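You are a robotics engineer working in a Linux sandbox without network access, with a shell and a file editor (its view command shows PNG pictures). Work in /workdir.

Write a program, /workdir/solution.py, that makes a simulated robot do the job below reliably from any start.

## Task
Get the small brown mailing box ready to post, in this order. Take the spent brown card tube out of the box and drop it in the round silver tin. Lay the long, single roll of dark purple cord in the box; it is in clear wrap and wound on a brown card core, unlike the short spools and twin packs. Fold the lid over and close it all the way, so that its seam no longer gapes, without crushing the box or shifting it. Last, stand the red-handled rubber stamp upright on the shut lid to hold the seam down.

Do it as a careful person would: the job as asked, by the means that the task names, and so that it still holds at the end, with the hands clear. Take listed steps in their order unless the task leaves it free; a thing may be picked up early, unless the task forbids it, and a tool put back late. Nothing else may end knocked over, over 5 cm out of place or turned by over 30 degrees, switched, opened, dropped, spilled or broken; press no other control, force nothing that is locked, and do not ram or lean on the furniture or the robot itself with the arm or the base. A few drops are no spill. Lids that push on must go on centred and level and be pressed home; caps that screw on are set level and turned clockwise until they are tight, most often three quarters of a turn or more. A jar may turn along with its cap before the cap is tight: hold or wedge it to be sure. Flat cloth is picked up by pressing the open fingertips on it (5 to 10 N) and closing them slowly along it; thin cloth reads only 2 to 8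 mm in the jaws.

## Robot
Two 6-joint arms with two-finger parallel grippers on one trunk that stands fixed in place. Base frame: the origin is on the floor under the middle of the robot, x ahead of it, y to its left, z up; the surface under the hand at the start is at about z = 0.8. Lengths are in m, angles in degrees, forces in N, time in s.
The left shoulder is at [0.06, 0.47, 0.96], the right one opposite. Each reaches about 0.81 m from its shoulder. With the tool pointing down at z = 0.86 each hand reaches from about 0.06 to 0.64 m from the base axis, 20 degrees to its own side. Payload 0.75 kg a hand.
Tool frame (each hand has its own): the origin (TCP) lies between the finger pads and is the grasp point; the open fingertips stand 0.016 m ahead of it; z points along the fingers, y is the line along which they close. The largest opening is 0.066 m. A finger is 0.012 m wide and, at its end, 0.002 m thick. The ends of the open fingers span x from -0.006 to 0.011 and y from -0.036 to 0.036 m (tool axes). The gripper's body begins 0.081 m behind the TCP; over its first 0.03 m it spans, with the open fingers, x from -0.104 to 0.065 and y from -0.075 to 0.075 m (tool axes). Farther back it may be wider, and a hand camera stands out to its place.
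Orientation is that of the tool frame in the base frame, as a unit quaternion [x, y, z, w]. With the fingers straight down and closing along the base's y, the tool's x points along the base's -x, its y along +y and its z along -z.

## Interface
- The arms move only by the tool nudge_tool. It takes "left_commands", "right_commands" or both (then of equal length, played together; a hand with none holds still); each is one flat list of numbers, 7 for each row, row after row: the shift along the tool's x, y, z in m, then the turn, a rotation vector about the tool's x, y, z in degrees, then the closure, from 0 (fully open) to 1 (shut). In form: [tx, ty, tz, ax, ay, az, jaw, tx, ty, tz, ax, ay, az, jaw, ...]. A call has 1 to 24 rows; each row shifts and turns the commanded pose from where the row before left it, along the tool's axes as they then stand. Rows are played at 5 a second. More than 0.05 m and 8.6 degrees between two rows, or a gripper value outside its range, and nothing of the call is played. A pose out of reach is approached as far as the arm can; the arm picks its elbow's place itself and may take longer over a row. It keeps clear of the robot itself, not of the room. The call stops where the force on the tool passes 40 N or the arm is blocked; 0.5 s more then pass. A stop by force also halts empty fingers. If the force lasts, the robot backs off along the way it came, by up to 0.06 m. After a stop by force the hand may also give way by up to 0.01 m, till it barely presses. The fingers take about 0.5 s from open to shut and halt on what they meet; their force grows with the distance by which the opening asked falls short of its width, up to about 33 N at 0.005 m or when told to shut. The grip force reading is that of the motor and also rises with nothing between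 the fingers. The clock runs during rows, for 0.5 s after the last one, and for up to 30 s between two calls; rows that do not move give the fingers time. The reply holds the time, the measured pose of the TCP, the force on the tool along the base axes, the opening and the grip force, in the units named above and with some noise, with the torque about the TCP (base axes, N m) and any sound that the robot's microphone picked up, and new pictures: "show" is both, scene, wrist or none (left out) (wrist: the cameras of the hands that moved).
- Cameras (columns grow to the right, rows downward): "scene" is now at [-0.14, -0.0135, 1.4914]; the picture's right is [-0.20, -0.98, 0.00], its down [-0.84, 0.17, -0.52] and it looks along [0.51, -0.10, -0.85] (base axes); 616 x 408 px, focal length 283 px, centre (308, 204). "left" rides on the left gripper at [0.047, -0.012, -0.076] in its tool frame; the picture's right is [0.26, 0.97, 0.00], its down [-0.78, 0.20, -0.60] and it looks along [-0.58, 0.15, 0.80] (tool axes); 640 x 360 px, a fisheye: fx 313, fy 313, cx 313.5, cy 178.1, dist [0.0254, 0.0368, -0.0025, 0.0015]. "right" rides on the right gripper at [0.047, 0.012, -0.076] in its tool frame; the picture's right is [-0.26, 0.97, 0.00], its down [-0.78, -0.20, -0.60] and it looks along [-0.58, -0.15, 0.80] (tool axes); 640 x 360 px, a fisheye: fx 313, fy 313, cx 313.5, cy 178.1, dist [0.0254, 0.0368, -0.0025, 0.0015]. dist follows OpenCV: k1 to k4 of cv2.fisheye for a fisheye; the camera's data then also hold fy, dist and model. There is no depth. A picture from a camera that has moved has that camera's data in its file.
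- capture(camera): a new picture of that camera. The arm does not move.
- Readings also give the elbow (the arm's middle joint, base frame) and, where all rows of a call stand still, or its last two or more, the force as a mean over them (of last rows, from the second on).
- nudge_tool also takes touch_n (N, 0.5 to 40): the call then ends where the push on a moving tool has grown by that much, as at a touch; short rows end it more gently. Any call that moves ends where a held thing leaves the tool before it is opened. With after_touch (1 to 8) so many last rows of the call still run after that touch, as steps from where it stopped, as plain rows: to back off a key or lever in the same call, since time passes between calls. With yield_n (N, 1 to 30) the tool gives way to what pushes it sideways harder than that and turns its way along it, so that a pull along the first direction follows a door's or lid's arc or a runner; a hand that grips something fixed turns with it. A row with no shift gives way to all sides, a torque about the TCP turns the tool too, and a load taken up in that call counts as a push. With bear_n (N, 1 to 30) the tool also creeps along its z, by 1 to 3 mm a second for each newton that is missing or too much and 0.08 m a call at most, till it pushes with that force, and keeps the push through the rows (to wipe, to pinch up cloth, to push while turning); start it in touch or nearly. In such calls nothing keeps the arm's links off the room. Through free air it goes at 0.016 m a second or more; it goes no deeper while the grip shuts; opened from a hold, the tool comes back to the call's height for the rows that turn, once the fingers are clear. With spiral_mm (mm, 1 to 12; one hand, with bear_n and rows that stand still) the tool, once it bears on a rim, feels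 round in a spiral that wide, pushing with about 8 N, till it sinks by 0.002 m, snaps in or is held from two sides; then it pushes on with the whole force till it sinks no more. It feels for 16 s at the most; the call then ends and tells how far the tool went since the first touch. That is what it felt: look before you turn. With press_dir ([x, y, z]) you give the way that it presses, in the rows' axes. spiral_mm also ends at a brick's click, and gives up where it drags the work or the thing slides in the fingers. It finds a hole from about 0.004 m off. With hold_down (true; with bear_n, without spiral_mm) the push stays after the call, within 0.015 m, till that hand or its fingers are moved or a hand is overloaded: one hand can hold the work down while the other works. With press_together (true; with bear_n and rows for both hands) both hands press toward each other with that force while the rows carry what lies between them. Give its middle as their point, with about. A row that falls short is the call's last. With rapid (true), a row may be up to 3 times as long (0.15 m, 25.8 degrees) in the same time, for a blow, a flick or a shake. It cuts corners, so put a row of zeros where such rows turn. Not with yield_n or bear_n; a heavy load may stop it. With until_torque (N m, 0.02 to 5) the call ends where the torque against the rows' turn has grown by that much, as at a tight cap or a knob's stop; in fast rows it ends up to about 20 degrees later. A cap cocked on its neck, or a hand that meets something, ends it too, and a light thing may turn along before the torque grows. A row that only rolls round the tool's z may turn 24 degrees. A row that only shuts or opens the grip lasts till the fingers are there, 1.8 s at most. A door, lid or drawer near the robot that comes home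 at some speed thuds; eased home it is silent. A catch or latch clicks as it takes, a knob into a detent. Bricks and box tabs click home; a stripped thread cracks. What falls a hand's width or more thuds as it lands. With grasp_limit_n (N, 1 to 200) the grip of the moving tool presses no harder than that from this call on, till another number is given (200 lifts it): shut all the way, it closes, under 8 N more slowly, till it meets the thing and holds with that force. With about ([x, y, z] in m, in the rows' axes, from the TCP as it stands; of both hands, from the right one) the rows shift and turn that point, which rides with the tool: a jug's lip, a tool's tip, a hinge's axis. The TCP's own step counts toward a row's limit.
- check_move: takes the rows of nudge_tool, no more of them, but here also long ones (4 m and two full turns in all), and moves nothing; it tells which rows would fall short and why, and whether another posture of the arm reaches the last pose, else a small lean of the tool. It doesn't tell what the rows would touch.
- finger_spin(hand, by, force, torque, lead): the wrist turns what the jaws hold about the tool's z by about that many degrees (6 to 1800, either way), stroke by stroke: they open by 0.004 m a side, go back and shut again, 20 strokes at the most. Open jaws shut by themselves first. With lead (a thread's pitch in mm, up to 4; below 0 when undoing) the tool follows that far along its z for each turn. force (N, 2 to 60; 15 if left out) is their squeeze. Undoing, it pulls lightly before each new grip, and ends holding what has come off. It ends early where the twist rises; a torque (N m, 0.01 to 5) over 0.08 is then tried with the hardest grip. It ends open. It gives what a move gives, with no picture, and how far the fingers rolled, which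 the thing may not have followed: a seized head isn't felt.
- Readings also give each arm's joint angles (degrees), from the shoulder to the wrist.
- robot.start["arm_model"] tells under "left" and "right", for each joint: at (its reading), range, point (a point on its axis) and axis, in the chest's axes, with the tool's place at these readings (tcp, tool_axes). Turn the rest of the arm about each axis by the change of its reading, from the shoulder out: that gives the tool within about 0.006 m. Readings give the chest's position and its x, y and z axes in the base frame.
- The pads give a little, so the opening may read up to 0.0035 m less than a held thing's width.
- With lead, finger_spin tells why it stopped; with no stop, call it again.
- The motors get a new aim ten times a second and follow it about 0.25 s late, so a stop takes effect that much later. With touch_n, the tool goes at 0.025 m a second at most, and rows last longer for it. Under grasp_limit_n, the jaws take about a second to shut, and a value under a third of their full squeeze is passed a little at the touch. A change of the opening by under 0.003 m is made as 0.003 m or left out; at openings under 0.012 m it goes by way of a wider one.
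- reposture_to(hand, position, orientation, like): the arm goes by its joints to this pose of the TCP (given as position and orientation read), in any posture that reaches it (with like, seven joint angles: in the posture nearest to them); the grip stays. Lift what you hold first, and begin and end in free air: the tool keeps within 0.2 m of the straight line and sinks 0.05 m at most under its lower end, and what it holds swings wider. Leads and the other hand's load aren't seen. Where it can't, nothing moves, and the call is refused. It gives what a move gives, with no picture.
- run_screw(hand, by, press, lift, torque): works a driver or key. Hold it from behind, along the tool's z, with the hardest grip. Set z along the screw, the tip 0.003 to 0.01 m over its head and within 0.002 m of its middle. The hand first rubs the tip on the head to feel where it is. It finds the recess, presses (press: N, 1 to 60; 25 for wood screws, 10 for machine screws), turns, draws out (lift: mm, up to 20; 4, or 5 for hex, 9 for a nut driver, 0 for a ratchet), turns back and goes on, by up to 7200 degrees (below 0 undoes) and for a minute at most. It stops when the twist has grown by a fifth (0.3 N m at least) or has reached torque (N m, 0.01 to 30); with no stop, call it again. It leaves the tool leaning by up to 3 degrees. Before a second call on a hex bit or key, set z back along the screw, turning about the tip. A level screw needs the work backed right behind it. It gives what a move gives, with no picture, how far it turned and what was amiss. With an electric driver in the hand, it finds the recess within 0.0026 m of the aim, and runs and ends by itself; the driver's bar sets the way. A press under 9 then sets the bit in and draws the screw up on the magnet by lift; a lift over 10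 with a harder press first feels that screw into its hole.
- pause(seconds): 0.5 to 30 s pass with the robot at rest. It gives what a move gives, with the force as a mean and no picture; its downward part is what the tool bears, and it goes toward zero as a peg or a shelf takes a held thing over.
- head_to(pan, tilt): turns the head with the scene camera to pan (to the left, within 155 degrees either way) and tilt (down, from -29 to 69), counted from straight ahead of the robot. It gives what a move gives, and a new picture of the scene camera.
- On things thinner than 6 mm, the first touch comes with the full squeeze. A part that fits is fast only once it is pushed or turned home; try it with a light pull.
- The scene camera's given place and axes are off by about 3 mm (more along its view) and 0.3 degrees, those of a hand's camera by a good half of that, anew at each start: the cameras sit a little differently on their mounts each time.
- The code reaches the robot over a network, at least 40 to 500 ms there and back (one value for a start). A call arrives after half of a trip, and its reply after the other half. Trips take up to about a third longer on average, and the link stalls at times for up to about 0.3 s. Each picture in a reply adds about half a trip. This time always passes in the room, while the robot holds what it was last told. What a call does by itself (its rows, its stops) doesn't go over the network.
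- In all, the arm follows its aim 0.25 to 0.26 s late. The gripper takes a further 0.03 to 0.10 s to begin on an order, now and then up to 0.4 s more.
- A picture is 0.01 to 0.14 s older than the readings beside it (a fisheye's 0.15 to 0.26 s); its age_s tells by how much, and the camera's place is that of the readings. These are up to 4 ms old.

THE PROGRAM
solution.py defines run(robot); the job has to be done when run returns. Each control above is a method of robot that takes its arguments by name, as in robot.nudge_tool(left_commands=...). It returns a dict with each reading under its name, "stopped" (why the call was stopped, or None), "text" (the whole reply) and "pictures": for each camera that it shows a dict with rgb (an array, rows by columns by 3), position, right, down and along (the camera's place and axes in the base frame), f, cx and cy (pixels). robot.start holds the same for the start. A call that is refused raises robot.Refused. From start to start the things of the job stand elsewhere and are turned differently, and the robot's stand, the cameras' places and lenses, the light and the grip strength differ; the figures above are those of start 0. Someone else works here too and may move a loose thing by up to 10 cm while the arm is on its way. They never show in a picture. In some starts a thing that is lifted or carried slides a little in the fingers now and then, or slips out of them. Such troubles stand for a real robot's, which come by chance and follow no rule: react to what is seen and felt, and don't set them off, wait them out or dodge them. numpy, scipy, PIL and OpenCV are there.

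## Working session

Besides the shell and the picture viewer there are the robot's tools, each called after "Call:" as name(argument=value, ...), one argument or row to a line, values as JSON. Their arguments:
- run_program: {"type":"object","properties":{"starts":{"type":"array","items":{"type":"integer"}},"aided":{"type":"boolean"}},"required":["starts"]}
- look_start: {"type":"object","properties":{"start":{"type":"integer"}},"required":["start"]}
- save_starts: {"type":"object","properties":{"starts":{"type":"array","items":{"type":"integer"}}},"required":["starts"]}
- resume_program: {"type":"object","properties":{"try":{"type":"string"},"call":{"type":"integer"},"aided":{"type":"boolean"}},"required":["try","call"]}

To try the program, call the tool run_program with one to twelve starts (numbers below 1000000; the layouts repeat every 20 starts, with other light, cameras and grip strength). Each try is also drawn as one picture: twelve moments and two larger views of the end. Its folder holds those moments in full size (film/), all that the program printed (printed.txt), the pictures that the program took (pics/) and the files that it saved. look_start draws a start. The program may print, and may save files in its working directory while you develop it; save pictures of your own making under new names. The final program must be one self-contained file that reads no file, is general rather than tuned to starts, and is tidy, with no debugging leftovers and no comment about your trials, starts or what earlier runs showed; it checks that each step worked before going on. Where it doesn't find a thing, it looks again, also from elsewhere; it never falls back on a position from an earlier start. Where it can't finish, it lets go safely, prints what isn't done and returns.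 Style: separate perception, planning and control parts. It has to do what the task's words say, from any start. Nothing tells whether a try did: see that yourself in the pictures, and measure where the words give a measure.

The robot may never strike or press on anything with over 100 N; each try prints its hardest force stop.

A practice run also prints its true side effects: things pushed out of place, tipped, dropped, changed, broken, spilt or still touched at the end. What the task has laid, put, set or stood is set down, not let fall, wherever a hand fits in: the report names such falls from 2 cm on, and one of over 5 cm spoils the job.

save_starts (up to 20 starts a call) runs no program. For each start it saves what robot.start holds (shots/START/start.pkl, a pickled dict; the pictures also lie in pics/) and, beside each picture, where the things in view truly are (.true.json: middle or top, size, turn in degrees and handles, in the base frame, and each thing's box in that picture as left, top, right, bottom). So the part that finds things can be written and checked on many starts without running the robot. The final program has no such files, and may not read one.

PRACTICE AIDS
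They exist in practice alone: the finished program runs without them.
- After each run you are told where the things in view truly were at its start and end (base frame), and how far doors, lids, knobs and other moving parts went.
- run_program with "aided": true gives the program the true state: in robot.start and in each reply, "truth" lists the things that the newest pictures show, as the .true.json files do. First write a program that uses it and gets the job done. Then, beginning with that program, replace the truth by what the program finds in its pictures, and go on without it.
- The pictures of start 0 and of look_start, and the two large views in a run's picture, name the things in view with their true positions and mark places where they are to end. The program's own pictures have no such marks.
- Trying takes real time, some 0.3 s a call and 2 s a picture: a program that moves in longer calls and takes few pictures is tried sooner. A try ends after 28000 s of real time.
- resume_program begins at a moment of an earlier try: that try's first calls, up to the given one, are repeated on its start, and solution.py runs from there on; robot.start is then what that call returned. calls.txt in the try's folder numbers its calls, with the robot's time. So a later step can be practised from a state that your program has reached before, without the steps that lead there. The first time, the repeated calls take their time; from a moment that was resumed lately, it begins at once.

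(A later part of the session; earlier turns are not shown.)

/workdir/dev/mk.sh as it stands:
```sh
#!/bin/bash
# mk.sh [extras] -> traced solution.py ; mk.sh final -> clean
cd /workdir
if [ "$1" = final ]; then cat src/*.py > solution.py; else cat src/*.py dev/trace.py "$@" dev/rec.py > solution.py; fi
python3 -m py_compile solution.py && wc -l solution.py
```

View /workdir/dev/m.png

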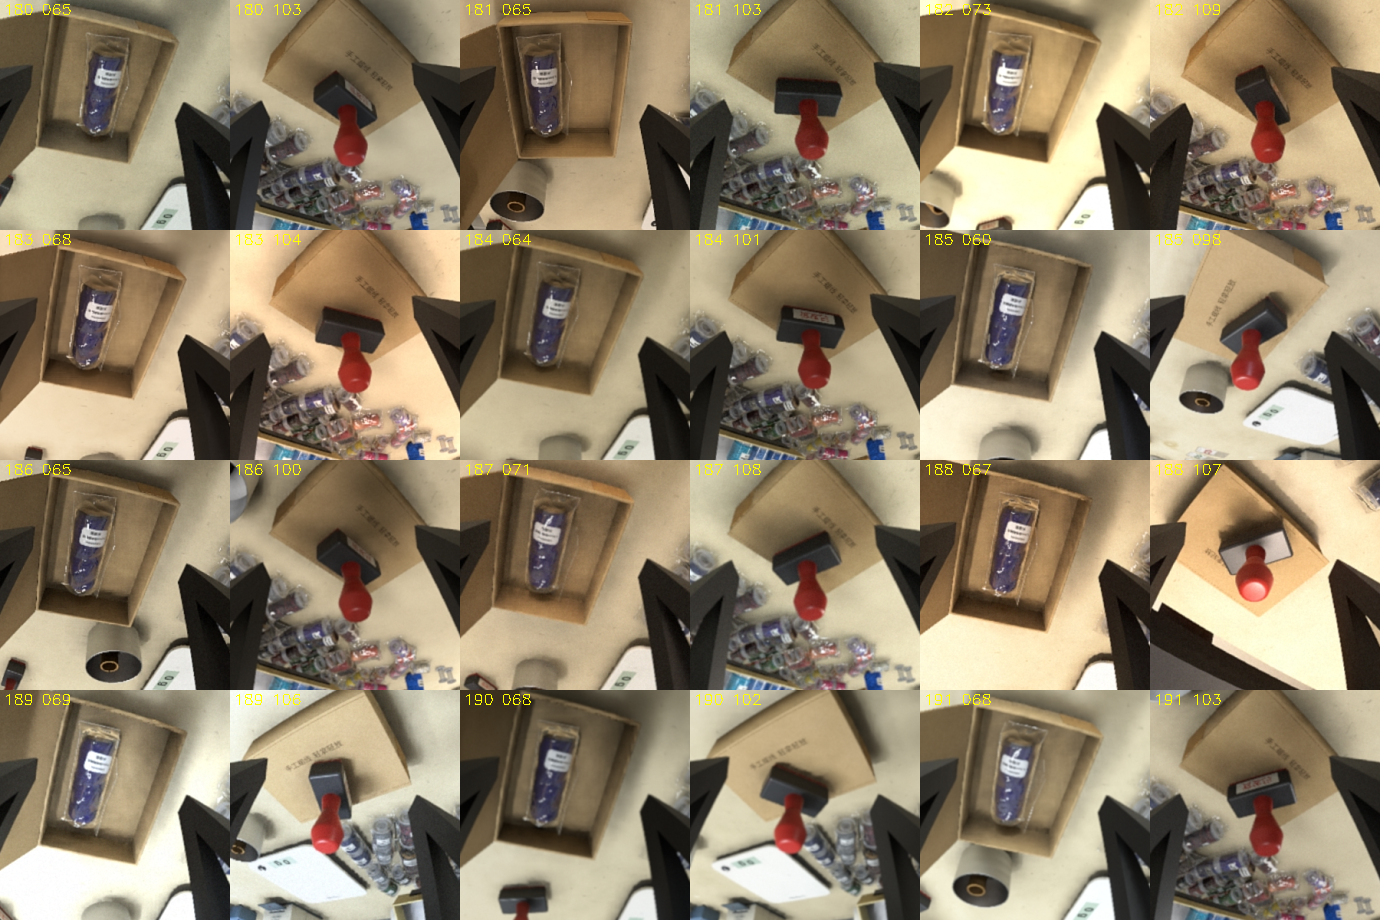

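Call:
run_program(
  starts=[192,193,194,195,196,197,198,199,1204,2311,3413,4514],
)

```text
start 192: the program ran to its end; ended at 228 s after 86 calls; force stops 0; side effects: none; picture: runs/033_start192/film.png
truly, at the start (base frame, m): spent card core middle [0.39, 0.0, 0.825], turned -90.0 degrees; scrap tin top [0.463, -0.249, 0.804], turned 11.0 degrees; wrapped purple cone middle [0.444, 0.176, 0.815], turned -90.0 degrees; mailing box top [0.39, 0.0, 0.804], turned 90.0 degrees; mailing box lid middle [0.318, 0.0, 0.901], turned to 110.0 degrees (shut 0.0, open 115.0); rubber stamp middle [0.344, -0.172, 0.839], turned 25.0 degrees; mailing box top top [0.314, 0.0, 0.905], turned 90.0 degrees; kraft mailing box middle [0.39, 0.0, 0.821], turned 90.0 degrees; iceland blue cord spool middle [0.603, 0.148, 0.922], turned -90.0 degrees; prussian blue cord spool middle [0.603, 0.118, 0.922], turned -90.0 degrees; whale-fall blue cord spool middle [0.603, 0.089, 0.922], turned -90.0 degrees; jade blue cord spool middle [0.603, 0.059, 0.922], turned -90.0 degrees; sea blue cord spool middle [0.632, 0.147, 0.956], turned -90.0 degrees; wave blue cord spool middle [0.632, 0.118, 0.956], turned -90.0 degrees; moonlight blue cord spool middle [0.632, 0.088, 0.956], turned -90.0 degrees; kraft sample tray middle [0.62, 0.08, 0.944], turned -90.0 degrees
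truly, at the end (base frame, m): spent card core middle [0.459, -0.251, 0.825], turned 179.0 degrees; scrap tin top [0.463, -0.249, 0.804], turned 11.0 degrees; wrapped purple cone middle [0.388, -0.01, 0.818], turned -178.0 degrees; mailing box top [0.391, 0.001, 0.804], turned 90.0 degrees; mailing box lid middle [0.4, 0.001, 0.842], turned to -0.0 degrees (shut 0.0, open 115.0); rubber stamp middle [0.412, 0.006, 0.883], turned 40.0 degrees; mailing box top top [0.406, 0.001, 0.844], turned 90.0 degrees; sponge middle [0.32, -0.6, 0.816]; scrap tin middle [0.463, -0.249, 0.825], turned 11.0 degrees; spray bottle trigger middle [0.388, -0.807, 1.025], turned to -0.0 degrees (shut 0.0, open 20.0); empty bobbin middle [0.535, 0.545, 0.822], turned 110.0 degrees; wrapped ivory spool middle [0.554, 0.443, 0.814], turned 46.0 degrees; wrapped coral spool middle [0.538, 0.336, 0.814], turned 72.0 degrees; wrapped lilac spool middle [0.527, 0.291, 0.814], turned 174.0 degrees; red cord sample sachet middle [0.55, -0.565, 0.801], turned -86.0 degrees; blue cord cone middle [0.605, 0.5, 0.862], turned -90.0 degrees
truly, parts that move: mailing box lid turns from 0 (shut) to 115 (open) degrees: 110 at the start, -0 to 110.1 on the way, -0 at the end; bench scale tare button slides from 0 (shut) to 2 (open) mm: -0 at the start, -0 to -0 on the way, -0 at the end; spray bottle trigger turns from 0 (shut) to 20 (open) degrees: -0 at the start, -0 to -0 on the way, -0 at the end
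The box is ready to post.

start 193: the program ran to its end; ended at 279 s after 110 calls; force stops 0; side effects: none; picture: runs/033_start193/film.png
truly, at the start (base frame, m): spent card core middle [0.39, 0.0, 0.825], turned -90.0 degrees; scrap tin top [0.463, -0.257, 0.804], turned 6.0 degrees; wrapped purple cone middle [0.444, 0.176, 0.815], turned -90.0 degrees; mailing box top [0.39, 0.0, 0.804], turned 90.0 degrees; mailing box lid middle [0.318, 0.0, 0.901], turned to 110.0 degrees (shut 0.0, open 115.0); rubber stamp middle [0.343, -0.354, 0.839], turned -114.0 degrees; mailing box top top [0.314, 0.0, 0.905], turned 90.0 degrees; kraft mailing box middle [0.39, 0.0, 0.821], turned 90.0 degrees; scrap tin middle [0.463, -0.257, 0.825], turned 6.0 degrees; bench scale tare button middle [0.544, -0.255, 0.819], slid to -0.0 (shut 0.0, open 0.002); jade blue cord spool middle [0.603, 0.059, 0.922], turned -90.0 degrees; whale-fall blue cord spool middle [0.603, 0.089, 0.922], turned -90.0 degrees; prussian blue cord spool middle [0.603, 0.118, 0.922], turned -90.0 degrees; iceland blue cord spool middle [0.603, 0.148, 0.922], turned -90.0 degrees; kraft sample tray middle [0.62, 0.08, 0.944], turned -90.0 degrees; moonlight blue cord spool middle [0.632, 0.088, 0.956], turned -90.0 degrees
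truly, at the end (base frame, m): spent card core middle [0.455, -0.258, 0.825], turned -124.0 degrees; scrap tin top [0.463, -0.257, 0.804], turned 6.0 degrees; mailing box top [0.39, 0.0, 0.804], turned 90.0 degrees; mailing box lid middle [0.399, 0.0, 0.842], turned to -0.0 degrees (shut 0.0, open 115.0); rubber stamp middle [0.408, 0.002, 0.883], turned -68.0 degrees; mailing box top top [0.405, 0.0, 0.844], turned 90.0 degrees; sponge middle [0.32, -0.6, 0.816]; scrap tin middle [0.463, -0.257, 0.825], turned 6.0 degrees; spray bottle trigger middle [0.388, -0.807, 1.025], turned to -0.0 degrees (shut 0.0, open 20.0); wrapped ivory spool middle [0.554, 0.443, 0.814], turned 46.0 degrees; wrapped coral spool middle [0.538, 0.336, 0.814], turned 72.0 degrees; wrapped lilac spool middle [0.527, 0.291, 0.814], turned 174.0 degrees; red cord sample sachet middle [0.55, -0.565, 0.801], turned -86.0 degrees; blue cord cone middle [0.605, 0.5, 0.862], turned -90.0 degrees; blossom twin pack middle [0.585, 0.389, 0.814], turned -52.0 degrees; green cord sample sachet middle [0.54, -0.645, 0.801], turned -96.0 degrees
truly, parts that move: mailing box lid turns from 0 (shut) to 115 (open) degrees: 110 at the start, -0 to 110.2 on the way, -0 at the end; bench scale tare button slides from 0 (shut) to 2 (open) mm: -0 at the start, -0 to -0 on the way, -0 at the end; spray bottle trigger turns from 0 (shut) to 20 (open) degrees: -0 at the start, -0 to -0 on the way, -0 at the end
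The box is ready to post.

start 194: the program ran to its end; ended at 252 s after 91 calls; force stops 0; side effects: none; picture: runs/033_start194/film.png
truly, at the start (base frame, m): spent card core middle [0.39, 0.0, 0.825], turned -90.0 degrees; scrap tin top [0.395, -0.237, 0.804], turned 3.0 degrees; wrapped purple cone middle [0.444, 0.176, 0.815], turned -90.0 degrees; mailing box top [0.39, 0.0, 0.804], turned 90.0 degrees; mailing box lid middle [0.318, 0.0, 0.901], turned to 110.0 degrees (shut 0.0, open 115.0); rubber stamp middle [0.451, -0.36, 0.839], turned 31.0 degrees; mailing box top top [0.314, 0.0, 0.905], turned 90.0 degrees; scrap tin middle [0.395, -0.237, 0.825], turned 3.0 degrees; kraft mailing box middle [0.39, 0.0, 0.821], turned 90.0 degrees; bench scale tare button middle [0.544, -0.255, 0.819], slid to -0.0 (shut 0.0, open 0.002); whale-fall blue cord spool middle [0.603, 0.089, 0.922], turned -90.0 degrees; prussian blue cord spool middle [0.603, 0.118, 0.922], turned -90.0 degrees; jade blue cord spool middle [0.603, 0.059, 0.922], turned -90.0 degrees; iceland blue cord spool middle [0.603, 0.148, 0.922], turned -90.0 degrees; navy twin pack middle [0.562, -0.06, 0.814], turned -93.0 degrees; kraft sample tray middle [0.62, 0.08, 0.944], turned -90.0 degrees
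truly, at the end (base frame, m): spent card core middle [0.388, -0.238, 0.825], turned -179.0 degrees; scrap tin top [0.395, -0.237, 0.804], turned 3.0 degrees; mailing box top [0.398, 0.001, 0.804], turned 90.0 degrees; mailing box lid middle [0.406, 0.001, 0.852], turned to 9.9 degrees (shut 0.0, open 115.0); rubber stamp middle [0.451, -0.36, 0.839], turned 31.0 degrees; mailing box top top [0.412, 0.001, 0.856], turned 90.0 degrees; sponge middle [0.32, -0.6, 0.816]; scrap tin middle [0.395, -0.237, 0.825], turned 3.0 degrees; spray bottle trigger middle [0.388, -0.807, 1.025], turned to -0.0 degrees (shut 0.0, open 20.0); wrapped ivory spool middle [0.554, 0.444, 0.814], turned 46.0 degrees; wrapped coral spool middle [0.538, 0.336, 0.814], turned 72.0 degrees; wrapped lilac spool middle [0.527, 0.292, 0.814], turned 174.0 degrees; red cord sample sachet middle [0.55, -0.565, 0.801], turned -86.0 degrees; blue cord cone middle [0.605, 0.5, 0.862], turned -90.0 degrees; blossom twin pack middle [0.585, 0.389, 0.814], turned -52.0 degrees; green cord sample sachet middle [0.54, -0.645, 0.801], turned -96.0 degrees
truly, parts that move: mailing box lid turns from 0 (shut) to 115 (open) degrees: 110 at the start, 9.1 to 111.6 on the way, 9.9 at the end; bench scale tare button slides from 0 (shut) to 2 (open) mm: -0 at the start, -0 to -0 on the way, -0 at the end; spray bottle trigger turns from 0 (shut) to 20 (open) degrees: -0 at the start, -0 to -0 on the way, -0 at the end
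Stopped: the lid would not shut.
Not done: close the lid; stand the stamp on the lid.

start 195: the program ran to its end; ended at 254 s after 98 calls; force stops 0; side effects: none; picture: runs/033_start195/film.png
truly, at the start (base frame, m): spent card core middle [0.39, 0.05, 0.825], turned -90.0 degrees; scrap tin top [0.296, -0.128, 0.804], turned -77.0 degrees; wrapped purple cone middle [0.444, 0.226, 0.815], turned -90.0 degrees; mailing box top [0.39, 0.05, 0.804], turned 90.0 degrees; mailing box lid middle [0.318, 0.05, 0.901], turned to 110.0 degrees (shut 0.0, open 115.0); rubber stamp middle [0.394, -0.27, 0.839], turned 16.0 degrees; mailing box top top [0.314, 0.05, 0.905], turned 90.0 degrees; scrap tin middle [0.296, -0.128, 0.825], turned -77.0 degrees; kraft mailing box middle [0.39, 0.05, 0.821], turned 90.0 degrees; bench scale tare button middle [0.544, -0.205, 0.819], slid to -0.0 (shut 0.0, open 0.002); navy twin pack middle [0.562, -0.01, 0.814], turned -93.0 degrees; jade blue cord spool middle [0.603, 0.109, 0.922], turned -90.0 degrees; whale-fall blue cord spool middle [0.603, 0.139, 0.922], turned -90.0 degrees; prussian blue cord spool middle [0.603, 0.168, 0.922], turned -90.0 degrees; iceland blue cord spool middle [0.603, 0.198, 0.922], turned -90.0 degrees; slate twin pack middle [0.57, 0.037, 0.814], turned -110.0 degrees
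truly, at the end (base frame, m): spent card core middle [0.292, -0.134, 0.825], turned -96.0 degrees; scrap tin top [0.296, -0.128, 0.804], turned -77.0 degrees; mailing box top [0.39, 0.049, 0.804], turned 90.0 degrees; mailing box lid middle [0.399, 0.049, 0.842], turned to -0.0 degrees (shut 0.0, open 115.0); rubber stamp middle [0.407, 0.058, 0.883], turned 76.0 degrees; mailing box top top [0.405, 0.049, 0.844], turned 90.0 degrees; sponge middle [0.32, -0.55, 0.816]; spray bottle trigger middle [0.388, -0.757, 1.025], turned to -0.0 degrees (shut 0.0, open 20.0); scrap tin middle [0.296, -0.128, 0.825], turned -77.0 degrees; red cord sample sachet middle [0.55, -0.515, 0.801], turned -86.0 degrees; wrapped coral spool middle [0.538, 0.386, 0.814], turned 72.0 degrees; wrapped lilac spool middle [0.527, 0.342, 0.814], turned 174.0 degrees; spray bottle middle [0.42, -0.775, 0.935], turned -30.0 degrees; wrapped ivory spool middle [0.554, 0.494, 0.814], turned 46.0 degrees; empty bobbin middle [0.535, 0.595, 0.822], turned 110.0 degrees; green cord sample sachet middle [0.54, -0.595, 0.801], turned -96.0 degrees
truly, parts that move: mailing box lid turns from 0 (shut) to 115 (open) degrees: 110 at the start, -0 to 110.2 on the way, -0 at the end; bench scale tare button slides from 0 (shut) to 2 (open) mm: -0 at the start, -0 to -0 on the way, -0 at the end; spray bottle trigger turns from 0 (shut) to 20 (open) degrees: -0 at the start, -0 to -0 on the way, -0 at the end; printer power switch turns from -12 (shut) to 12 (open) degrees: -12 at the start, -12 to -12 on the way, -12 at the end
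The box is ready to post.

start 196: the program ran to its end; ended at 220 s after 87 calls; force stops 0; side effects: none; picture: runs/033_start196/film.png
truly, at the start (base frame, m): scrap tin top [0.408, -0.288, 0.804], turned 116.0 degrees; wrapped purple cone middle [0.444, 0.176, 0.815], turned -90.0 degrees; mailing box lid middle [0.318, 0.0, 0.901], turned to 110.0 degrees (shut 0.0, open 115.0); rubber stamp middle [0.329, -0.186, 0.839], turned -121.0 degrees; mailing box top top [0.314, 0.0, 0.905], turned 90.0 degrees; kraft mailing box middle [0.39, 0.0, 0.821], turned 90.0 degrees; scrap tin middle [0.408, -0.288, 0.825], turned 116.0 degrees; whale-fall blue cord spool middle [0.603, 0.089, 0.922], turned -90.0 degrees; jade blue cord spool middle [0.603, 0.059, 0.922], turned -90.0 degrees; prussian blue cord spool middle [0.603, 0.118, 0.922], turned -90.0 degrees; iceland blue cord spool middle [0.603, 0.148, 0.922], turned -90.0 degrees; kraft sample tray middle [0.62, 0.08, 0.944], turned -90.0 degrees; moonlight blue cord spool middle [0.632, 0.088, 0.956], turned -90.0 degrees; wave blue cord spool middle [0.632, 0.118, 0.956], turned -90.0 degrees; sea blue cord spool middle [0.632, 0.147, 0.956], turned -90.0 degrees; wrapped dusky rose spool middle [0.549, 0.158, 0.815], turned -17.0 degrees
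truly, at the end (base frame, m): spent card core middle [0.406, -0.288, 0.825], turned 176.0 degrees; scrap tin top [0.408, -0.288, 0.804], turned 116.0 degrees; wrapped purple cone middle [0.39, -0.007, 0.818], turned -178.0 degrees; mailing box top [0.391, 0.001, 0.804], turned 90.0 degrees; mailing box lid middle [0.4, 0.001, 0.842], turned to -0.0 degrees (shut 0.0, open 115.0); rubber stamp middle [0.409, 0.005, 0.883], turned -105.0 degrees; mailing box top top [0.406, 0.001, 0.844], turned 90.0 degrees; sponge middle [0.32, -0.6, 0.816]; scrap tin middle [0.408, -0.288, 0.825], turned 116.0 degrees; empty bobbin middle [0.535, 0.545, 0.822], turned 110.0 degrees; empty bobbin middle [0.525, 0.59, 0.822], turned 70.0 degrees; wrapped ivory spool middle [0.554, 0.444, 0.814], turned 46.0 degrees; wrapped coral spool middle [0.538, 0.336, 0.814], turned 72.0 degrees; wrapped lilac spool middle [0.527, 0.292, 0.814], turned 174.0 degrees; red cord sample sachet middle [0.55, -0.565, 0.801], turned -86.0 degrees; blue cord cone middle [0.605, 0.5, 0.862], turned -90.0 degrees
truly, parts that move: mailing box lid turns from 0 (shut) to 115 (open) degrees: 110 at the start, -0 to 110.1 on the way, -0 at the end; bench scale tare button slides from 0 (shut) to 2 (open) mm: -0 at the start, -0 to -0 on the way, -0 at the end; spray bottle trigger turns from 0 (shut) to 20 (open) degrees: -0 at the start, -0 to -0 on the way, -0 at the end
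The box is ready to post.

start 197: the program ran to its end; ended at 216 s after 82 calls; force stops 0; side effects: none; picture: runs/033_start197/film.png
truly, at the start (base frame, m): spent card core middle [0.39, 0.05, 0.825], turned -90.0 degrees; scrap tin top [0.417, -0.159, 0.804], turned 1.0 degrees; wrapped purple cone middle [0.444, 0.226, 0.815], turned -90.0 degrees; mailing box top [0.39, 0.05, 0.804], turned 90.0 degrees; mailing box lid middle [0.318, 0.05, 0.901], turned to 110.0 degrees (shut 0.0, open 115.0); rubber stamp middle [0.346, -0.078, 0.839], turned 81.0 degrees; mailing box top top [0.314, 0.05, 0.905], turned 90.0 degrees; kraft mailing box middle [0.39, 0.05, 0.821], turned 90.0 degrees; scrap tin middle [0.417, -0.159, 0.825], turned 1.0 degrees; prussian blue cord spool middle [0.603, 0.168, 0.922], turned -90.0 degrees; iceland blue cord spool middle [0.603, 0.198, 0.922], turned -90.0 degrees; whale-fall blue cord spool middle [0.603, 0.139, 0.922], turned -90.0 degrees; jade blue cord spool middle [0.603, 0.109, 0.922], turned -90.0 degrees; wave blue cord spool middle [0.632, 0.168, 0.956], turned -90.0 degrees; sea blue cord spool middle [0.632, 0.197, 0.956], turned -90.0 degrees; moonlight blue cord spool middle [0.632, 0.138, 0.956], turned -90.0 degrees
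truly, at the end (base frame, m): spent card core middle [0.407, -0.155, 0.825], turned -159.0 degrees; mailing box top [0.391, 0.05, 0.804], turned 90.0 degrees; mailing box lid middle [0.4, 0.05, 0.842], turned to -0.0 degrees (shut 0.0, open 115.0); rubber stamp middle [0.414, 0.046, 0.883], turned 96.0 degrees; mailing box top top [0.406, 0.05, 0.844], turned 90.0 degrees; sponge middle [0.32, -0.55, 0.816]; spray bottle trigger middle [0.388, -0.757, 1.025], turned to -0.0 degrees (shut 0.0, open 20.0); wrapped coral spool middle [0.538, 0.386, 0.814], turned 72.0 degrees; wrapped lilac spool middle [0.527, 0.341, 0.814], turned 174.0 degrees; wrapped ivory spool middle [0.554, 0.493, 0.814], turned 46.0 degrees; spray bottle middle [0.42, -0.775, 0.935], turned -30.0 degrees; red cord sample sachet middle [0.55, -0.515, 0.801], turned -86.0 degrees; green cord sample sachet middle [0.54, -0.595, 0.801], turned -96.0 degrees; scrap tin middle [0.417, -0.159, 0.825], turned 1.0 degrees; blossom twin pack middle [0.585, 0.439, 0.814], turned -52.0 degrees; blue cord cone middle [0.605, 0.55, 0.862], turned -90.0 degrees
truly, parts that move: mailing box lid turns from 0 (shut) to 115 (open) degrees: 110 at the start, -0 to 110.4 on the way, -0 at the end; bench scale tare button slides from 0 (shut) to 2 (open) mm: -0 at the start, -0 to -0 on the way, -0 at the end; spray bottle trigger turns from 0 (shut) to 20 (open) degrees: -0 at the start, -0 to -0 on the way, -0 at the end
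The box is ready to post.

start 198: the program ran to its end; ended at 276 s after 100 calls; force stops 0; side effects: none; picture: runs/033_start198/film.png
truly, at the start (base frame, m): spent card core middle [0.39, 0.05, 0.825], turned -90.0 degrees; scrap tin top [0.421, -0.076, 0.804], turned 13.0 degrees; wrapped purple cone middle [0.444, 0.226, 0.815], turned -90.0 degrees; mailing box top [0.39, 0.05, 0.804], turned 90.0 degrees; mailing box lid middle [0.318, 0.05, 0.901], turned to 110.0 degrees (shut 0.0, open 115.0); rubber stamp middle [0.38, -0.212, 0.839], turned 82.0 degrees; mailing box top top [0.314, 0.05, 0.905], turned 90.0 degrees; scrap tin middle [0.421, -0.076, 0.825], turned 13.0 degrees; kraft mailing box middle [0.39, 0.05, 0.821], turned 90.0 degrees; prussian blue cord spool middle [0.603, 0.168, 0.922], turned -90.0 degrees; whale-fall blue cord spool middle [0.603, 0.139, 0.922], turned -90.0 degrees; iceland blue cord spool middle [0.603, 0.198, 0.922], turned -90.0 degrees; jade blue cord spool middle [0.603, 0.109, 0.922], turned -90.0 degrees; wave blue cord spool middle [0.632, 0.168, 0.956], turned -90.0 degrees; moonlight blue cord spool middle [0.632, 0.138, 0.956], turned -90.0 degrees; sea blue cord spool middle [0.632, 0.197, 0.956], turned -90.0 degrees
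truly, at the end (base frame, m): spent card core middle [0.417, -0.082, 0.825], turned -150.0 degrees; mailing box top [0.394, 0.049, 0.804], turned 90.0 degrees; mailing box lid middle [0.403, 0.049, 0.842], turned to -0.0 degrees (shut 0.0, open 115.0); rubber stamp middle [0.413, 0.052, 0.883], turned 81.0 degrees; mailing box top top [0.409, 0.049, 0.844], turned 90.0 degrees; sponge middle [0.32, -0.55, 0.816]; spray bottle trigger middle [0.388, -0.757, 1.025], turned to -0.0 degrees (shut 0.0, open 20.0); wrapped coral spool middle [0.538, 0.386, 0.814], turned 72.0 degrees; wrapped lilac spool middle [0.527, 0.341, 0.814], turned 174.0 degrees; wrapped ivory spool middle [0.554, 0.493, 0.814], turned 46.0 degrees; red cord sample sachet middle [0.55, -0.515, 0.801], turned -86.0 degrees; spray bottle middle [0.42, -0.775, 0.935], turned -30.0 degrees; green cord sample sachet middle [0.54, -0.595, 0.801], turned -96.0 degrees; blossom twin pack middle [0.585, 0.439, 0.814], turned -52.0 degrees; blue cord cone middle [0.605, 0.55, 0.862], turned -90.0 degrees
truly, parts that move: mailing box lid turns from 0 (shut) to 115 (open) degrees: 110 at the start, -0 to 110.2 on the way, -0 at the end; bench scale tare button slides from 0 (shut) to 2 (open) mm: -0 at the start, -0 to -0 on the way, -0 at the end; spray bottle trigger turns from 0 (shut) to 20 (open) degrees: -0 at the start, -0 to -0 on the way, -0 at the end
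The box is ready to post.

start 199: the program ran to its end; ended at 255 s after 88 calls; force stops 0; side effects: none; picture: runs/033_start199/film.png
truly, at the start (base frame, m): spent card core middle [0.39, 0.05, 0.825], turned -90.0 degrees; scrap tin top [0.319, -0.092, 0.804], turned 7.0 degrees; wrapped purple cone middle [0.444, 0.226, 0.815], turned -90.0 degrees; mailing box top [0.39, 0.05, 0.804], turned 90.0 degrees; mailing box lid middle [0.318, 0.05, 0.901], turned to 110.0 degrees (shut 0.0, open 115.0); rubber stamp middle [0.344, -0.358, 0.839], turned 59.0 degrees; mailing box top top [0.314, 0.05, 0.905], turned 90.0 degrees; kraft mailing box middle [0.39, 0.05, 0.821], turned 90.0 degrees; scrap tin middle [0.319, -0.092, 0.825], turned 7.0 degrees; prussian blue cord spool middle [0.603, 0.168, 0.922], turned -90.0 degrees; iceland blue cord spool middle [0.603, 0.198, 0.922], turned -90.0 degrees; whale-fall blue cord spool middle [0.603, 0.139, 0.922], turned -90.0 degrees; jade blue cord spool middle [0.603, 0.109, 0.922], turned -90.0 degrees; wave blue cord spool middle [0.632, 0.168, 0.956], turned -90.0 degrees; sea blue cord spool middle [0.632, 0.197, 0.956], turned -90.0 degrees; moonlight blue cord spool middle [0.632, 0.138, 0.956], turned -90.0 degrees
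truly, at the end (base frame, m): spent card core middle [0.312, -0.098, 0.825], turned -125.0 degrees; scrap tin top [0.319, -0.092, 0.804], turned 7.0 degrees; mailing box top [0.392, 0.051, 0.804], turned 90.0 degrees; mailing box lid middle [0.401, 0.051, 0.842], turned to -0.0 degrees (shut 0.0, open 115.0); rubber stamp middle [0.411, 0.054, 0.883], turned 73.0 degrees; mailing box top top [0.407, 0.051, 0.844], turned 90.0 degrees; sponge middle [0.32, -0.55, 0.816]; spray bottle trigger middle [0.388, -0.757, 1.025], turned to -0.0 degrees (shut 0.0, open 20.0); wrapped coral spool middle [0.538, 0.386, 0.814], turned 72.0 degrees; wrapped lilac spool middle [0.527, 0.341, 0.814], turned 174.0 degrees; red cord sample sachet middle [0.55, -0.515, 0.801], turned -86.0 degrees; wrapped ivory spool middle [0.554, 0.493, 0.814], turned 46.0 degrees; spray bottle middle [0.42, -0.775, 0.935], turned -30.0 degrees; green cord sample sachet middle [0.54, -0.595, 0.801], turned -96.0 degrees; blossom twin pack middle [0.585, 0.439, 0.814], turned -52.0 degrees; scrap tin middle [0.319, -0.092, 0.825], turned 7.0 degrees
truly, parts that move: mailing box lid turns from 0 (shut) to 115 (open) degrees: 110 at the start, -0 to 110.1 on the way, -0 at the end; bench scale tare button slides from 0 (shut) to 2 (open) mm: -0 at the start, -0 to -0 on the way, -0 at the end; spray bottle trigger turns from 0 (shut) to 20 (open) degrees: -0 at the start, -0 to -0 on the way, -0 at the end
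The box is ready to post.

start 1204: the program ran to its end; ended at 242 s after 87 calls; force stops 0; side effects: none; picture: runs/033_start1204/film.png
truly, at the start (base frame, m): spent card core middle [0.39, 0.0, 0.825], turned -90.0 degrees; scrap tin top [0.445, -0.243, 0.804], turned 166.0 degrees; wrapped purple cone middle [0.444, 0.176, 0.815], turned -90.0 degrees; mailing box top [0.39, 0.0, 0.804], turned 90.0 degrees; mailing box lid middle [0.318, 0.0, 0.901], turned to 110.0 degrees (shut 0.0, open 115.0); rubber stamp middle [0.368, -0.342, 0.839], turned -89.0 degrees; mailing box top top [0.314, 0.0, 0.905], turned 90.0 degrees; kraft mailing box middle [0.39, 0.0, 0.821], turned 90.0 degrees; scrap tin middle [0.445, -0.243, 0.825], turned 166.0 degrees; bench scale tare button middle [0.544, -0.255, 0.819], slid to -0.0 (shut 0.0, open 0.002); whale-fall blue cord spool middle [0.603, 0.089, 0.922], turned -90.0 degrees; jade blue cord spool middle [0.603, 0.059, 0.922], turned -90.0 degrees; prussian blue cord spool middle [0.603, 0.118, 0.922], turned -90.0 degrees; iceland blue cord spool middle [0.603, 0.148, 0.922], turned -90.0 degrees; kraft sample tray middle [0.62, 0.08, 0.944], turned -90.0 degrees; moonlight blue cord spool middle [0.632, 0.088, 0.956], turned -90.0 degrees
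truly, at the end (base frame, m): spent card core middle [0.44, -0.247, 0.825], turned -178.0 degrees; scrap tin top [0.445, -0.243, 0.804], turned 166.0 degrees; wrapped purple cone middle [0.39, -0.012, 0.818], turned -177.0 degrees; mailing box top [0.391, 0.0, 0.804], turned 90.0 degrees; mailing box lid middle [0.4, 0.0, 0.842], turned to -0.0 degrees (shut 0.0, open 115.0); rubber stamp middle [0.41, 0.002, 0.883], turned -58.0 degrees; mailing box top top [0.406, 0.0, 0.844], turned 90.0 degrees; sponge middle [0.32, -0.6, 0.816]; scrap tin middle [0.445, -0.243, 0.825], turned 166.0 degrees; spray bottle trigger middle [0.388, -0.807, 1.025], turned to -0.0 degrees (shut 0.0, open 20.0); wrapped ivory spool middle [0.554, 0.444, 0.814], turned 46.0 degrees; wrapped coral spool middle [0.538, 0.336, 0.814], turned 72.0 degrees; wrapped lilac spool middle [0.527, 0.292, 0.814], turned 174.0 degrees; red cord sample sachet middle [0.55, -0.565, 0.801], turned -86.0 degrees; blue cord cone middle [0.605, 0.5, 0.862], turned -90.0 degrees; blossom twin pack middle [0.585, 0.389, 0.814], turned -52.0 degrees
truly, parts that move: mailing box lid turns from 0 (shut) to 115 (open) degrees: 110 at the start, -0 to 110.1 on the way, -0 at the end; bench scale tare button slides from 0 (shut) to 2 (open) mm: -0 at the start, -0 to -0 on the way, -0 at the end; spray bottle trigger turns from 0 (shut) to 20 (open) degrees: -0 at the start, -0 to -0 on the way, -0 at the end
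The box is ready to post.

start 2311: the program ran to its end; ended at 258 s after 84 calls; force stops 0; side effects: none; picture: runs/033_start2311/film.png
truly, at the start (base frame, m): scrap tin top [0.374, -0.141, 0.804], turned 151.0 degrees; wrapped purple cone middle [0.444, 0.176, 0.815], turned -90.0 degrees; mailing box lid middle [0.318, 0.0, 0.901], turned to 110.0 degrees (shut 0.0, open 115.0); rubber stamp middle [0.259, -0.251, 0.839], turned -40.0 degrees; mailing box top top [0.314, 0.0, 0.905], turned 90.0 degrees; scrap tin middle [0.374, -0.141, 0.825], turned 151.0 degrees; kraft mailing box middle [0.39, 0.0, 0.821], turned 90.0 degrees; prussian blue cord spool middle [0.603, 0.118, 0.922], turned -90.0 degrees; iceland blue cord spool middle [0.603, 0.148, 0.922], turned -90.0 degrees; whale-fall blue cord spool middle [0.603, 0.089, 0.922], turned -90.0 degrees; jade blue cord spool middle [0.603, 0.059, 0.922], turned -90.0 degrees; wave blue cord spool middle [0.632, 0.118, 0.956], turned -90.0 degrees; sea blue cord spool middle [0.632, 0.147, 0.956], turned -90.0 degrees; moonlight blue cord spool middle [0.632, 0.088, 0.956], turned -90.0 degrees; kraft sample tray middle [0.62, 0.08, 0.944], turned -90.0 degrees; wrapped dusky rose spool middle [0.549, 0.158, 0.815], turned -17.0 degrees
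truly, at the end (base frame, m): spent card core middle [0.372, -0.146, 0.825], turned -166.0 degrees; scrap tin top [0.374, -0.141, 0.804], turned 151.0 degrees; wrapped purple cone middle [0.393, -0.011, 0.818], turned -179.0 degrees; mailing box top [0.394, 0.0, 0.804], turned 90.0 degrees; mailing box lid middle [0.403, 0.0, 0.842], turned to -0.0 degrees (shut 0.0, open 115.0); rubber stamp middle [0.412, 0.002, 0.883], turned -25.0 degrees; mailing box top top [0.409, 0.0, 0.844], turned 90.0 degrees; sponge middle [0.32, -0.6, 0.816]; empty bobbin middle [0.525, 0.59, 0.822], turned 70.0 degrees; wrapped ivory spool middle [0.554, 0.444, 0.814], turned 46.0 degrees; wrapped coral spool middle [0.538, 0.336, 0.814], turned 72.0 degrees; scrap tin middle [0.374, -0.141, 0.825], turned 151.0 degrees; wrapped lilac spool middle [0.527, 0.292, 0.814], turned 174.0 degrees; red cord sample sachet middle [0.55, -0.565, 0.801], turned -86.0 degrees; blue cord cone middle [0.605, 0.5, 0.862], turned -90.0 degrees; blossom twin pack middle [0.585, 0.389, 0.814], turned -52.0 degrees
truly, parts that move: mailing box lid turns from 0 (shut) to 115 (open) degrees: 110 at the start, -0 to 110.5 on the way, -0 at the end; bench scale tare button slides from 0 (shut) to 2 (open) mm: -0 at the start, -0 to -0 on the way, -0 at the end; spray bottle trigger turns from 0 (shut) to 20 (open) degrees: -0 at the start, -0 to -0 on the way, -0 at the end
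The box is ready to post.

start 3413: the program ran to its end; ended at 259 s after 103 calls; force stops 0; side effects: none; picture: runs/033_start3413/film.png
truly, at the start (base frame, m): spent card core middle [0.39, 0.0, 0.825], turned -90.0 degrees; scrap tin top [0.463, -0.257, 0.804], turned 7.0 degrees; wrapped purple cone middle [0.444, 0.176, 0.815], turned -90.0 degrees; mailing box top [0.39, 0.0, 0.804], turned 90.0 degrees; mailing box lid middle [0.318, 0.0, 0.901], turned to 110.0 degrees (shut 0.0, open 115.0); rubber stamp middle [0.343, -0.354, 0.839], turned -114.0 degrees; mailing box top top [0.314, 0.0, 0.905], turned 90.0 degrees; kraft mailing box middle [0.39, 0.0, 0.821], turned 90.0 degrees; scrap tin middle [0.463, -0.257, 0.825], turned 7.0 degrees; bench scale tare button middle [0.544, -0.255, 0.819], slid to -0.0 (shut 0.0, open 0.002); whale-fall blue cord spool middle [0.603, 0.089, 0.922], turned -90.0 degrees; prussian blue cord spool middle [0.603, 0.118, 0.922], turned -90.0 degrees; jade blue cord spool middle [0.603, 0.059, 0.922], turned -90.0 degrees; iceland blue cord spool middle [0.603, 0.148, 0.922], turned -90.0 degrees; kraft sample tray middle [0.62, 0.08, 0.944], turned -90.0 degrees; moonlight blue cord spool middle [0.632, 0.088, 0.956], turned -90.0 degrees
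truly, at the end (base frame, m): spent card core middle [0.457, -0.259, 0.825], turned -179.0 degrees; scrap tin top [0.463, -0.257, 0.804], turned 6.0 degrees; wrapped purple cone middle [0.391, -0.004, 0.818], turned -175.0 degrees; mailing box top [0.392, 0.002, 0.804], turned 90.0 degrees; mailing box lid middle [0.401, 0.002, 0.842], turned to -0.0 degrees (shut 0.0, open 115.0); rubber stamp middle [0.413, 0.004, 0.883], turned -85.0 degrees; mailing box top top [0.407, 0.002, 0.844], turned 90.0 degrees; sponge middle [0.32, -0.6, 0.816]; scrap tin middle [0.463, -0.257, 0.825], turned 6.0 degrees; empty bobbin middle [0.535, 0.545, 0.822], turned 110.0 degrees; spray bottle trigger middle [0.388, -0.807, 1.025], turned to -0.0 degrees (shut 0.0, open 20.0); empty bobbin middle [0.525, 0.59, 0.822], turned 70.0 degrees; wrapped ivory spool middle [0.554, 0.444, 0.814], turned 46.0 degrees; wrapped coral spool middle [0.538, 0.336, 0.814], turned 72.0 degrees; wrapped lilac spool middle [0.527, 0.292, 0.814], turned 174.0 degrees; red cord sample sachet middle [0.55, -0.565, 0.801], turned -86.0 degrees
truly, parts that move: mailing box lid turns from 0 (shut) to 115 (open) degrees: 110 at the start, -0 to 110.1 on the way, -0 at the end; bench scale tare button slides from 0 (shut) to 2 (open) mm: -0 at the start, -0 to -0 on the way, -0 at the end; spray bottle trigger turns from 0 (shut) to 20 (open) degrees: -0 at the start, -0 to -0 on the way, -0 at the end
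The box is ready to post.

start 4514: the program ran to its end; ended at 233 s after 85 calls; force stops 0; side effects: none; picture: runs/033_start4514/film.png
truly, at the start (base frame, m): spent card core middle [0.39, 0.0, 0.825], turned -90.0 degrees; scrap tin top [0.395, -0.237, 0.804], turned 3.0 degrees; wrapped purple cone middle [0.444, 0.176, 0.815], turned -90.0 degrees; mailing box top [0.39, 0.0, 0.804], turned 90.0 degrees; mailing box lid middle [0.318, 0.0, 0.901], turned to 110.0 degrees (shut 0.0, open 115.0); rubber stamp middle [0.451, -0.36, 0.839], turned 31.0 degrees; mailing box top top [0.314, 0.0, 0.905], turned 90.0 degrees; kraft mailing box middle [0.39, 0.0, 0.821], turned 90.0 degrees; scrap tin middle [0.395, -0.237, 0.825], turned 3.0 degrees; prussian blue cord spool middle [0.603, 0.118, 0.922], turned -90.0 degrees; whale-fall blue cord spool middle [0.603, 0.089, 0.922], turned -90.0 degrees; iceland blue cord spool middle [0.603, 0.148, 0.922], turned -90.0 degrees; jade blue cord spool middle [0.603, 0.059, 0.922], turned -90.0 degrees; kraft sample tray middle [0.62, 0.08, 0.944], turned -90.0 degrees; wrapped dusky rose spool middle [0.549, 0.158, 0.815], turned -17.0 degrees; wave blue cord spool middle [0.632, 0.118, 0.956], turned -90.0 degrees
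truly, at the end (base frame, m): spent card core middle [0.388, -0.24, 0.825], turned -178.0 degrees; scrap tin top [0.395, -0.237, 0.804], turned 3.0 degrees; mailing box top [0.39, 0.0, 0.804], turned 90.0 degrees; mailing box lid middle [0.399, 0.0, 0.842], turned to -0.0 degrees (shut 0.0, open 115.0); rubber stamp middle [0.409, 0.001, 0.883], turned 76.0 degrees; mailing box top top [0.405, 0.0, 0.844], turned 90.0 degrees; sponge middle [0.32, -0.6, 0.816]; scrap tin middle [0.395, -0.237, 0.825], turned 3.0 degrees; spray bottle trigger middle [0.388, -0.807, 1.025], turned to -0.0 degrees (shut 0.0, open 20.0); wrapped ivory spool middle [0.554, 0.444, 0.814], turned 46.0 degrees; wrapped coral spool middle [0.538, 0.336, 0.814], turned 72.0 degrees; wrapped lilac spool middle [0.527, 0.292, 0.814], turned 174.0 degrees; red cord sample sachet middle [0.55, -0.565, 0.801], turned -86.0 degrees; blue cord cone middle [0.605, 0.5, 0.862], turned -90.0 degrees; blossom twin pack middle [0.585, 0.389, 0.814], turned -52.0 degrees; green cord sample sachet middle [0.54, -0.645, 0.801], turned -96.0 degrees
truly, parts that move: mailing box lid turns from 0 (shut) to 115 (open) degrees: 110 at the start, -0 to 110.1 on the way, -0 at the end; bench scale tare button slides from 0 (shut) to 2 (open) mm: -0 at the start, -0 to -0 on the way, -0 at the end; spray bottle trigger turns from 0 (shut) to 20 (open) degrees: -0 at the start, -0 to -0 on the way, -0 at the end; printer power switch turns from -12 (shut) to 12 (open) degrees: -12 at the start, -12 to -12 on the way, -12 at the end; print button slides from 0 (shut) to 2 (open) mm: -0 at the start, -0 to -0 on the way, -0 at the end
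The box is ready to post.
```

```bash
cd /workdir && d=runs/033_start194; ls $d/pics/*.png | xargs -n1 basename | sed 's/.png//; s/_scene/s/; s/_left/L/; s/_right/R/' | tr '\n' ' '; echo; cat $d/calls.txt | awk '{printf "%s:%s%s ", $1,$2,($4=="nudge_tool"?"":"("$4")")}'; cat > dev/mm.py <<'E'
import sys,cv2,numpy as np,glob
d=sys.argv[1]; ims=[]
for n in sys.argv[2:]:
    p=glob.glob(f'/workdir/runs/{d}/pics/{int(n):03d}_*.png')[0]
    im=cv2.resize(cv2.imread(p),(640,360)); cv2.putText(im,p[-14:],(3,14),0,0.5,(0,255,255),1); ims.append(im)
if len(ims)%2: ims.append(ims[0]*0)
cv2.imwrite('/workdir/dev/m.png',np.vstack([np.hstack(ims[i:i+2]) for i in range(0,len(ims),2)]))
E
```

```text
000L 000R 000s 004s 008R 009s 011R 015R 024R 031s 032s 035R 041L 042s 045L 048L 058L 059s 066s 067s 070L 083R 084s 085s 094R 095s 096s 107L 108s 109s 
1:3.8 2:6.9 3:8.2(head_to) 4:28.2 5:29.3 6:30.2 7:31.5(head_to) 8:34.4 9:35.3 10:49.6 11:51.5 12:52.4 13:53.7 14:54.6 15:56.3 16:58.4 17:59.9 18:65.1 19:66.0 20:68.3 21:69.4 22:71.9 23:73.2 24:76.1 25:77.3(head_to) 26:79.1(head_to) 27:80.8 28:82.1 29:83.0 30:90.6 31:94.6 32:95.7 33:96.6 34:97.9(head_to) 35:103.2 36:104.1 37:110.1 38:111.0 39:112.7 40:114.0 41:116.7 42:118.5 43:120.0 44:124.0 45:128.1 46:129.0 47:130.5(head_to) 48:132.4 49:133.3 50:136.1 51:137.4 52:140.1 53:141.2(head_to) 54:143.0(head_to) 55:144.5 56:145.8 57:146.7 58:157.7 59:162.3 60:167.9 61:173.4 62:177.9 63:179.6 64:181.5 65:183.5 66:185.8 67:186.7 68:188.0(head_to) 69:190.4(head_to) 70:196.1 71:198.1 72:203.4 73:205.1 74:206.9 75:208.9 76:211.3 77:212.3 78:213.6(head_to) 79:216.0(head_to) 80:221.7 81:225.6 82:230.8 83:236.1 84:237.8 85:239.7 86:241.9 87:243.4 88:244.3 89:245.6(head_to) 90:248.1(head_to) 91:252.3 
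```

```bash
cd /workdir && python3 dev/mm.py 033_start194 48 58 70 83 94 107
```

```text
(no output)
```

View /workdir/dev/m.png

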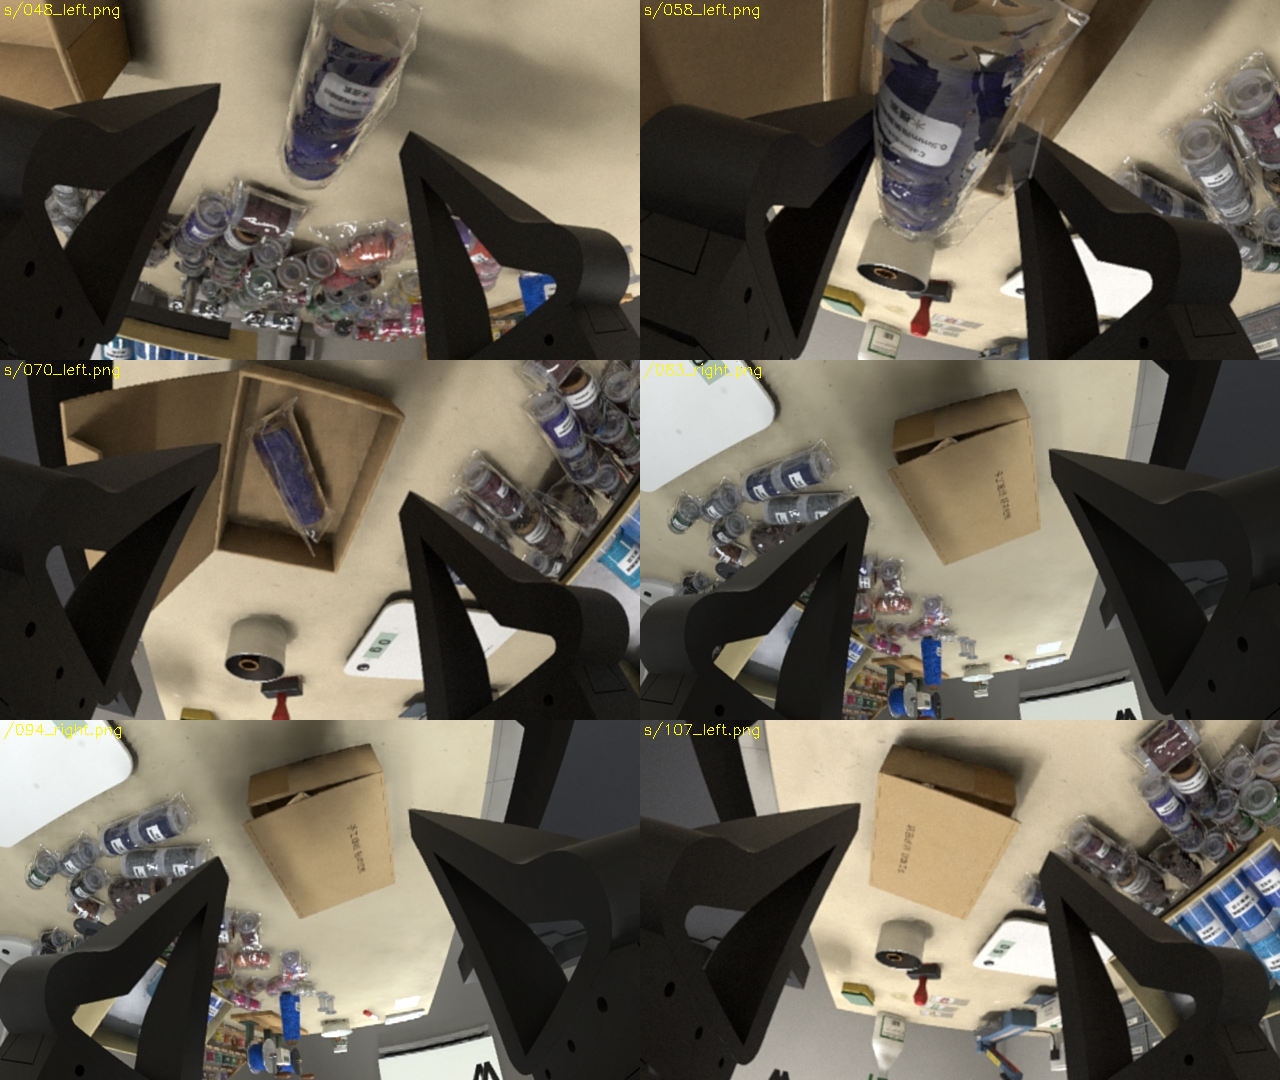

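```bash
cd /workdir && cp solution.py dev/final_v1.py.txt && cp -r src src_033 && bash dev/mk.sh && cat dev/c.sh dev/o.sh dev/trace.py | head -90
```

```text
1773 solution.py
#!/bin/bash
SKIP='go|travel|settle|rise|bear_down|feel_floor|find_in_hand|has_moved|grip \w+ 0.0[3-6][0-9]|note_slip|put_aside' bash /workdir/dev/o.sh "$@" | grep -v "find => S(.* Tin" | sed -E 's/ e\[[^]]*\]//; s/ [0-9]+s$//; s/ F\[.*//; s/; the commanded.*//; s/ d\[-?0 -?0 -?0\]//; s/pick (.) Roll .*\) /pick \1 /'
#!/bin/bash
# o.sh run [from [to]] : compact trace
awk -v a=${2:-0} -v b=${3:-9999} '{n=($1=="!")?$2:$1} (n+0>=a && n+0<=b) || n !~ /^[0-9]+$/' /workdir/runs/$1/out.txt | grep -v -E "^ *[0-9]+ (${SKIP:-go|grip . 0.066|XX}) " | sed -E 's/ +/ /g; s/=> None //; s/ 0s$//; s/\[ /[/g; s/ \]/]/g; s/([^0-9])0\.([0-9])/\1.\2/g; s/\. / /g; s/\.\]/]/g; s/left/L/g; s/right/R/g' | cut -c1-170


def _trace():
    import time
    def fmt(x):
        if isinstance(x, Sighting): return 'S(%.2f %s)' % (x.rating, fmt(x.thing))
        if isinstance(x, Transfer): return 'T(%.1f %s %s -> %s %s)' % (x.cost, x.arm and x.arm.side, fmt(x.grasp), fmt(x.release), fmt(x.goal.landmark))
        if isinstance(x, Box): return 'Box%s yaw %.1f lid %.1f' % (x.state[:2].round(4), rotation_vector(x.pose()[1])[2], x.angle)
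        if isinstance(x, Thing): return '%s%s z%s' % (type(x).__name__, x.pose()[0].round(4), x.pose()[1][:, 2].round(2))
        if isinstance(x, type): return x.__name__
        if isinstance(x, Arm): return x.side
        if isinstance(x, np.ndarray) and x.shape == (3, 3):
            a = Rotation.from_matrix(x @ np.diag([-1., 1, -1])).as_euler('ZYX', degrees=True); return '<%d,%d,%d>' % tuple(np.round(a * [1, -1, 1]))
        if isinstance(x, np.ndarray): return str(x.round(3))
        if isinstance(x, Goal): return ''
        if isinstance(x, tuple): return '(' + ' '.join(fmt(y) for y in x) + ')'
        if isinstance(x, (float, np.floating)): return '%.3f' % x
        return str(x) if isinstance(x, (bool, np.bool_, int, str, type(None))) else ''
    def wrap(owner, name, args=True):
        f = owner[name] if isinstance(owner, dict) else getattr(owner, name)
        def g(*a, **k):
            if name == 'find': before = ([(k.__name__, x.state.copy(), x.axes) for k, x in a[1].items()], a[2].__name__, a[3], a[4], a[0].error.copy(), a[0].spread)
            t = time.process_time(); r = f(*a, **k); extra = ''
            if name in ('find', 'align') and r.error is not None and isinstance(a[0], HandView): extra = ' d%s e%s' % (((a[0].tool(r.error)[0] - a[0].tool()[0]) * 1e3).round(0), r.error.round(1))
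            if name in ('find', 'align', 'find_in_hand'): REC.log[-1].setdefault('seen', []).append((name, r.rating, r.thing and (type(r.thing).__name__, r.thing.state, r.thing.axes), r.error))
            if name == 'find': REC.log[-1].setdefault('finds', []).append(before)
            if isinstance(a[0], Arm) and not isinstance(owner, dict): extra = ' at %s w%.3f F%s s%s' % (a[0].pose()[0].round(4), a[0].width(), np.round(a[0].reply[a[0].side + '_force']), a[0].sag.round(1))
            print(' %3d %s %s => %s%s %.0fs' % (len(REC.log) - 1, name, ' '.join(filter(None, map(fmt, a))) if args else '', fmt(r), extra, time.process_time() - t)); return r
        if isinstance(owner, dict): owner[name] = g
        else: setattr(owner, name, g)
    for n in ('find', 'align'): wrap(globals(), n, False)
    for n in ('find_in_hand',): wrap(globals(), n)
    for n in ('plan_move', 'plan_lift', 'plan_nudge'): wrap(globals(), n, False)
    for n in ('settle', 'bear_down', 'grip', 'rise', 'feel_floor', 'go'): wrap(Arm, n)
    for n in ('travel', 'pick', 'put', 'lower', 'note_slip', 'has_moved', 'put_aside', 'set_down', 'nudge', 'tip_over'): wrap(Job, n)
    play = Arm.play
    def p(self, rows, **o):
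        n = len(REC.log)
        try: return play(self, rows, **o)
        finally:
            s = REC.log[n]; snd = [l for l in s['text'].splitlines() if 'sound' in l.lower() or 'hear' in l.lower()]
            if s['stopped'] or snd: print('! %d %s %s' % (n, s['stopped'], snd))
    Arm.play = p
_trace()
```

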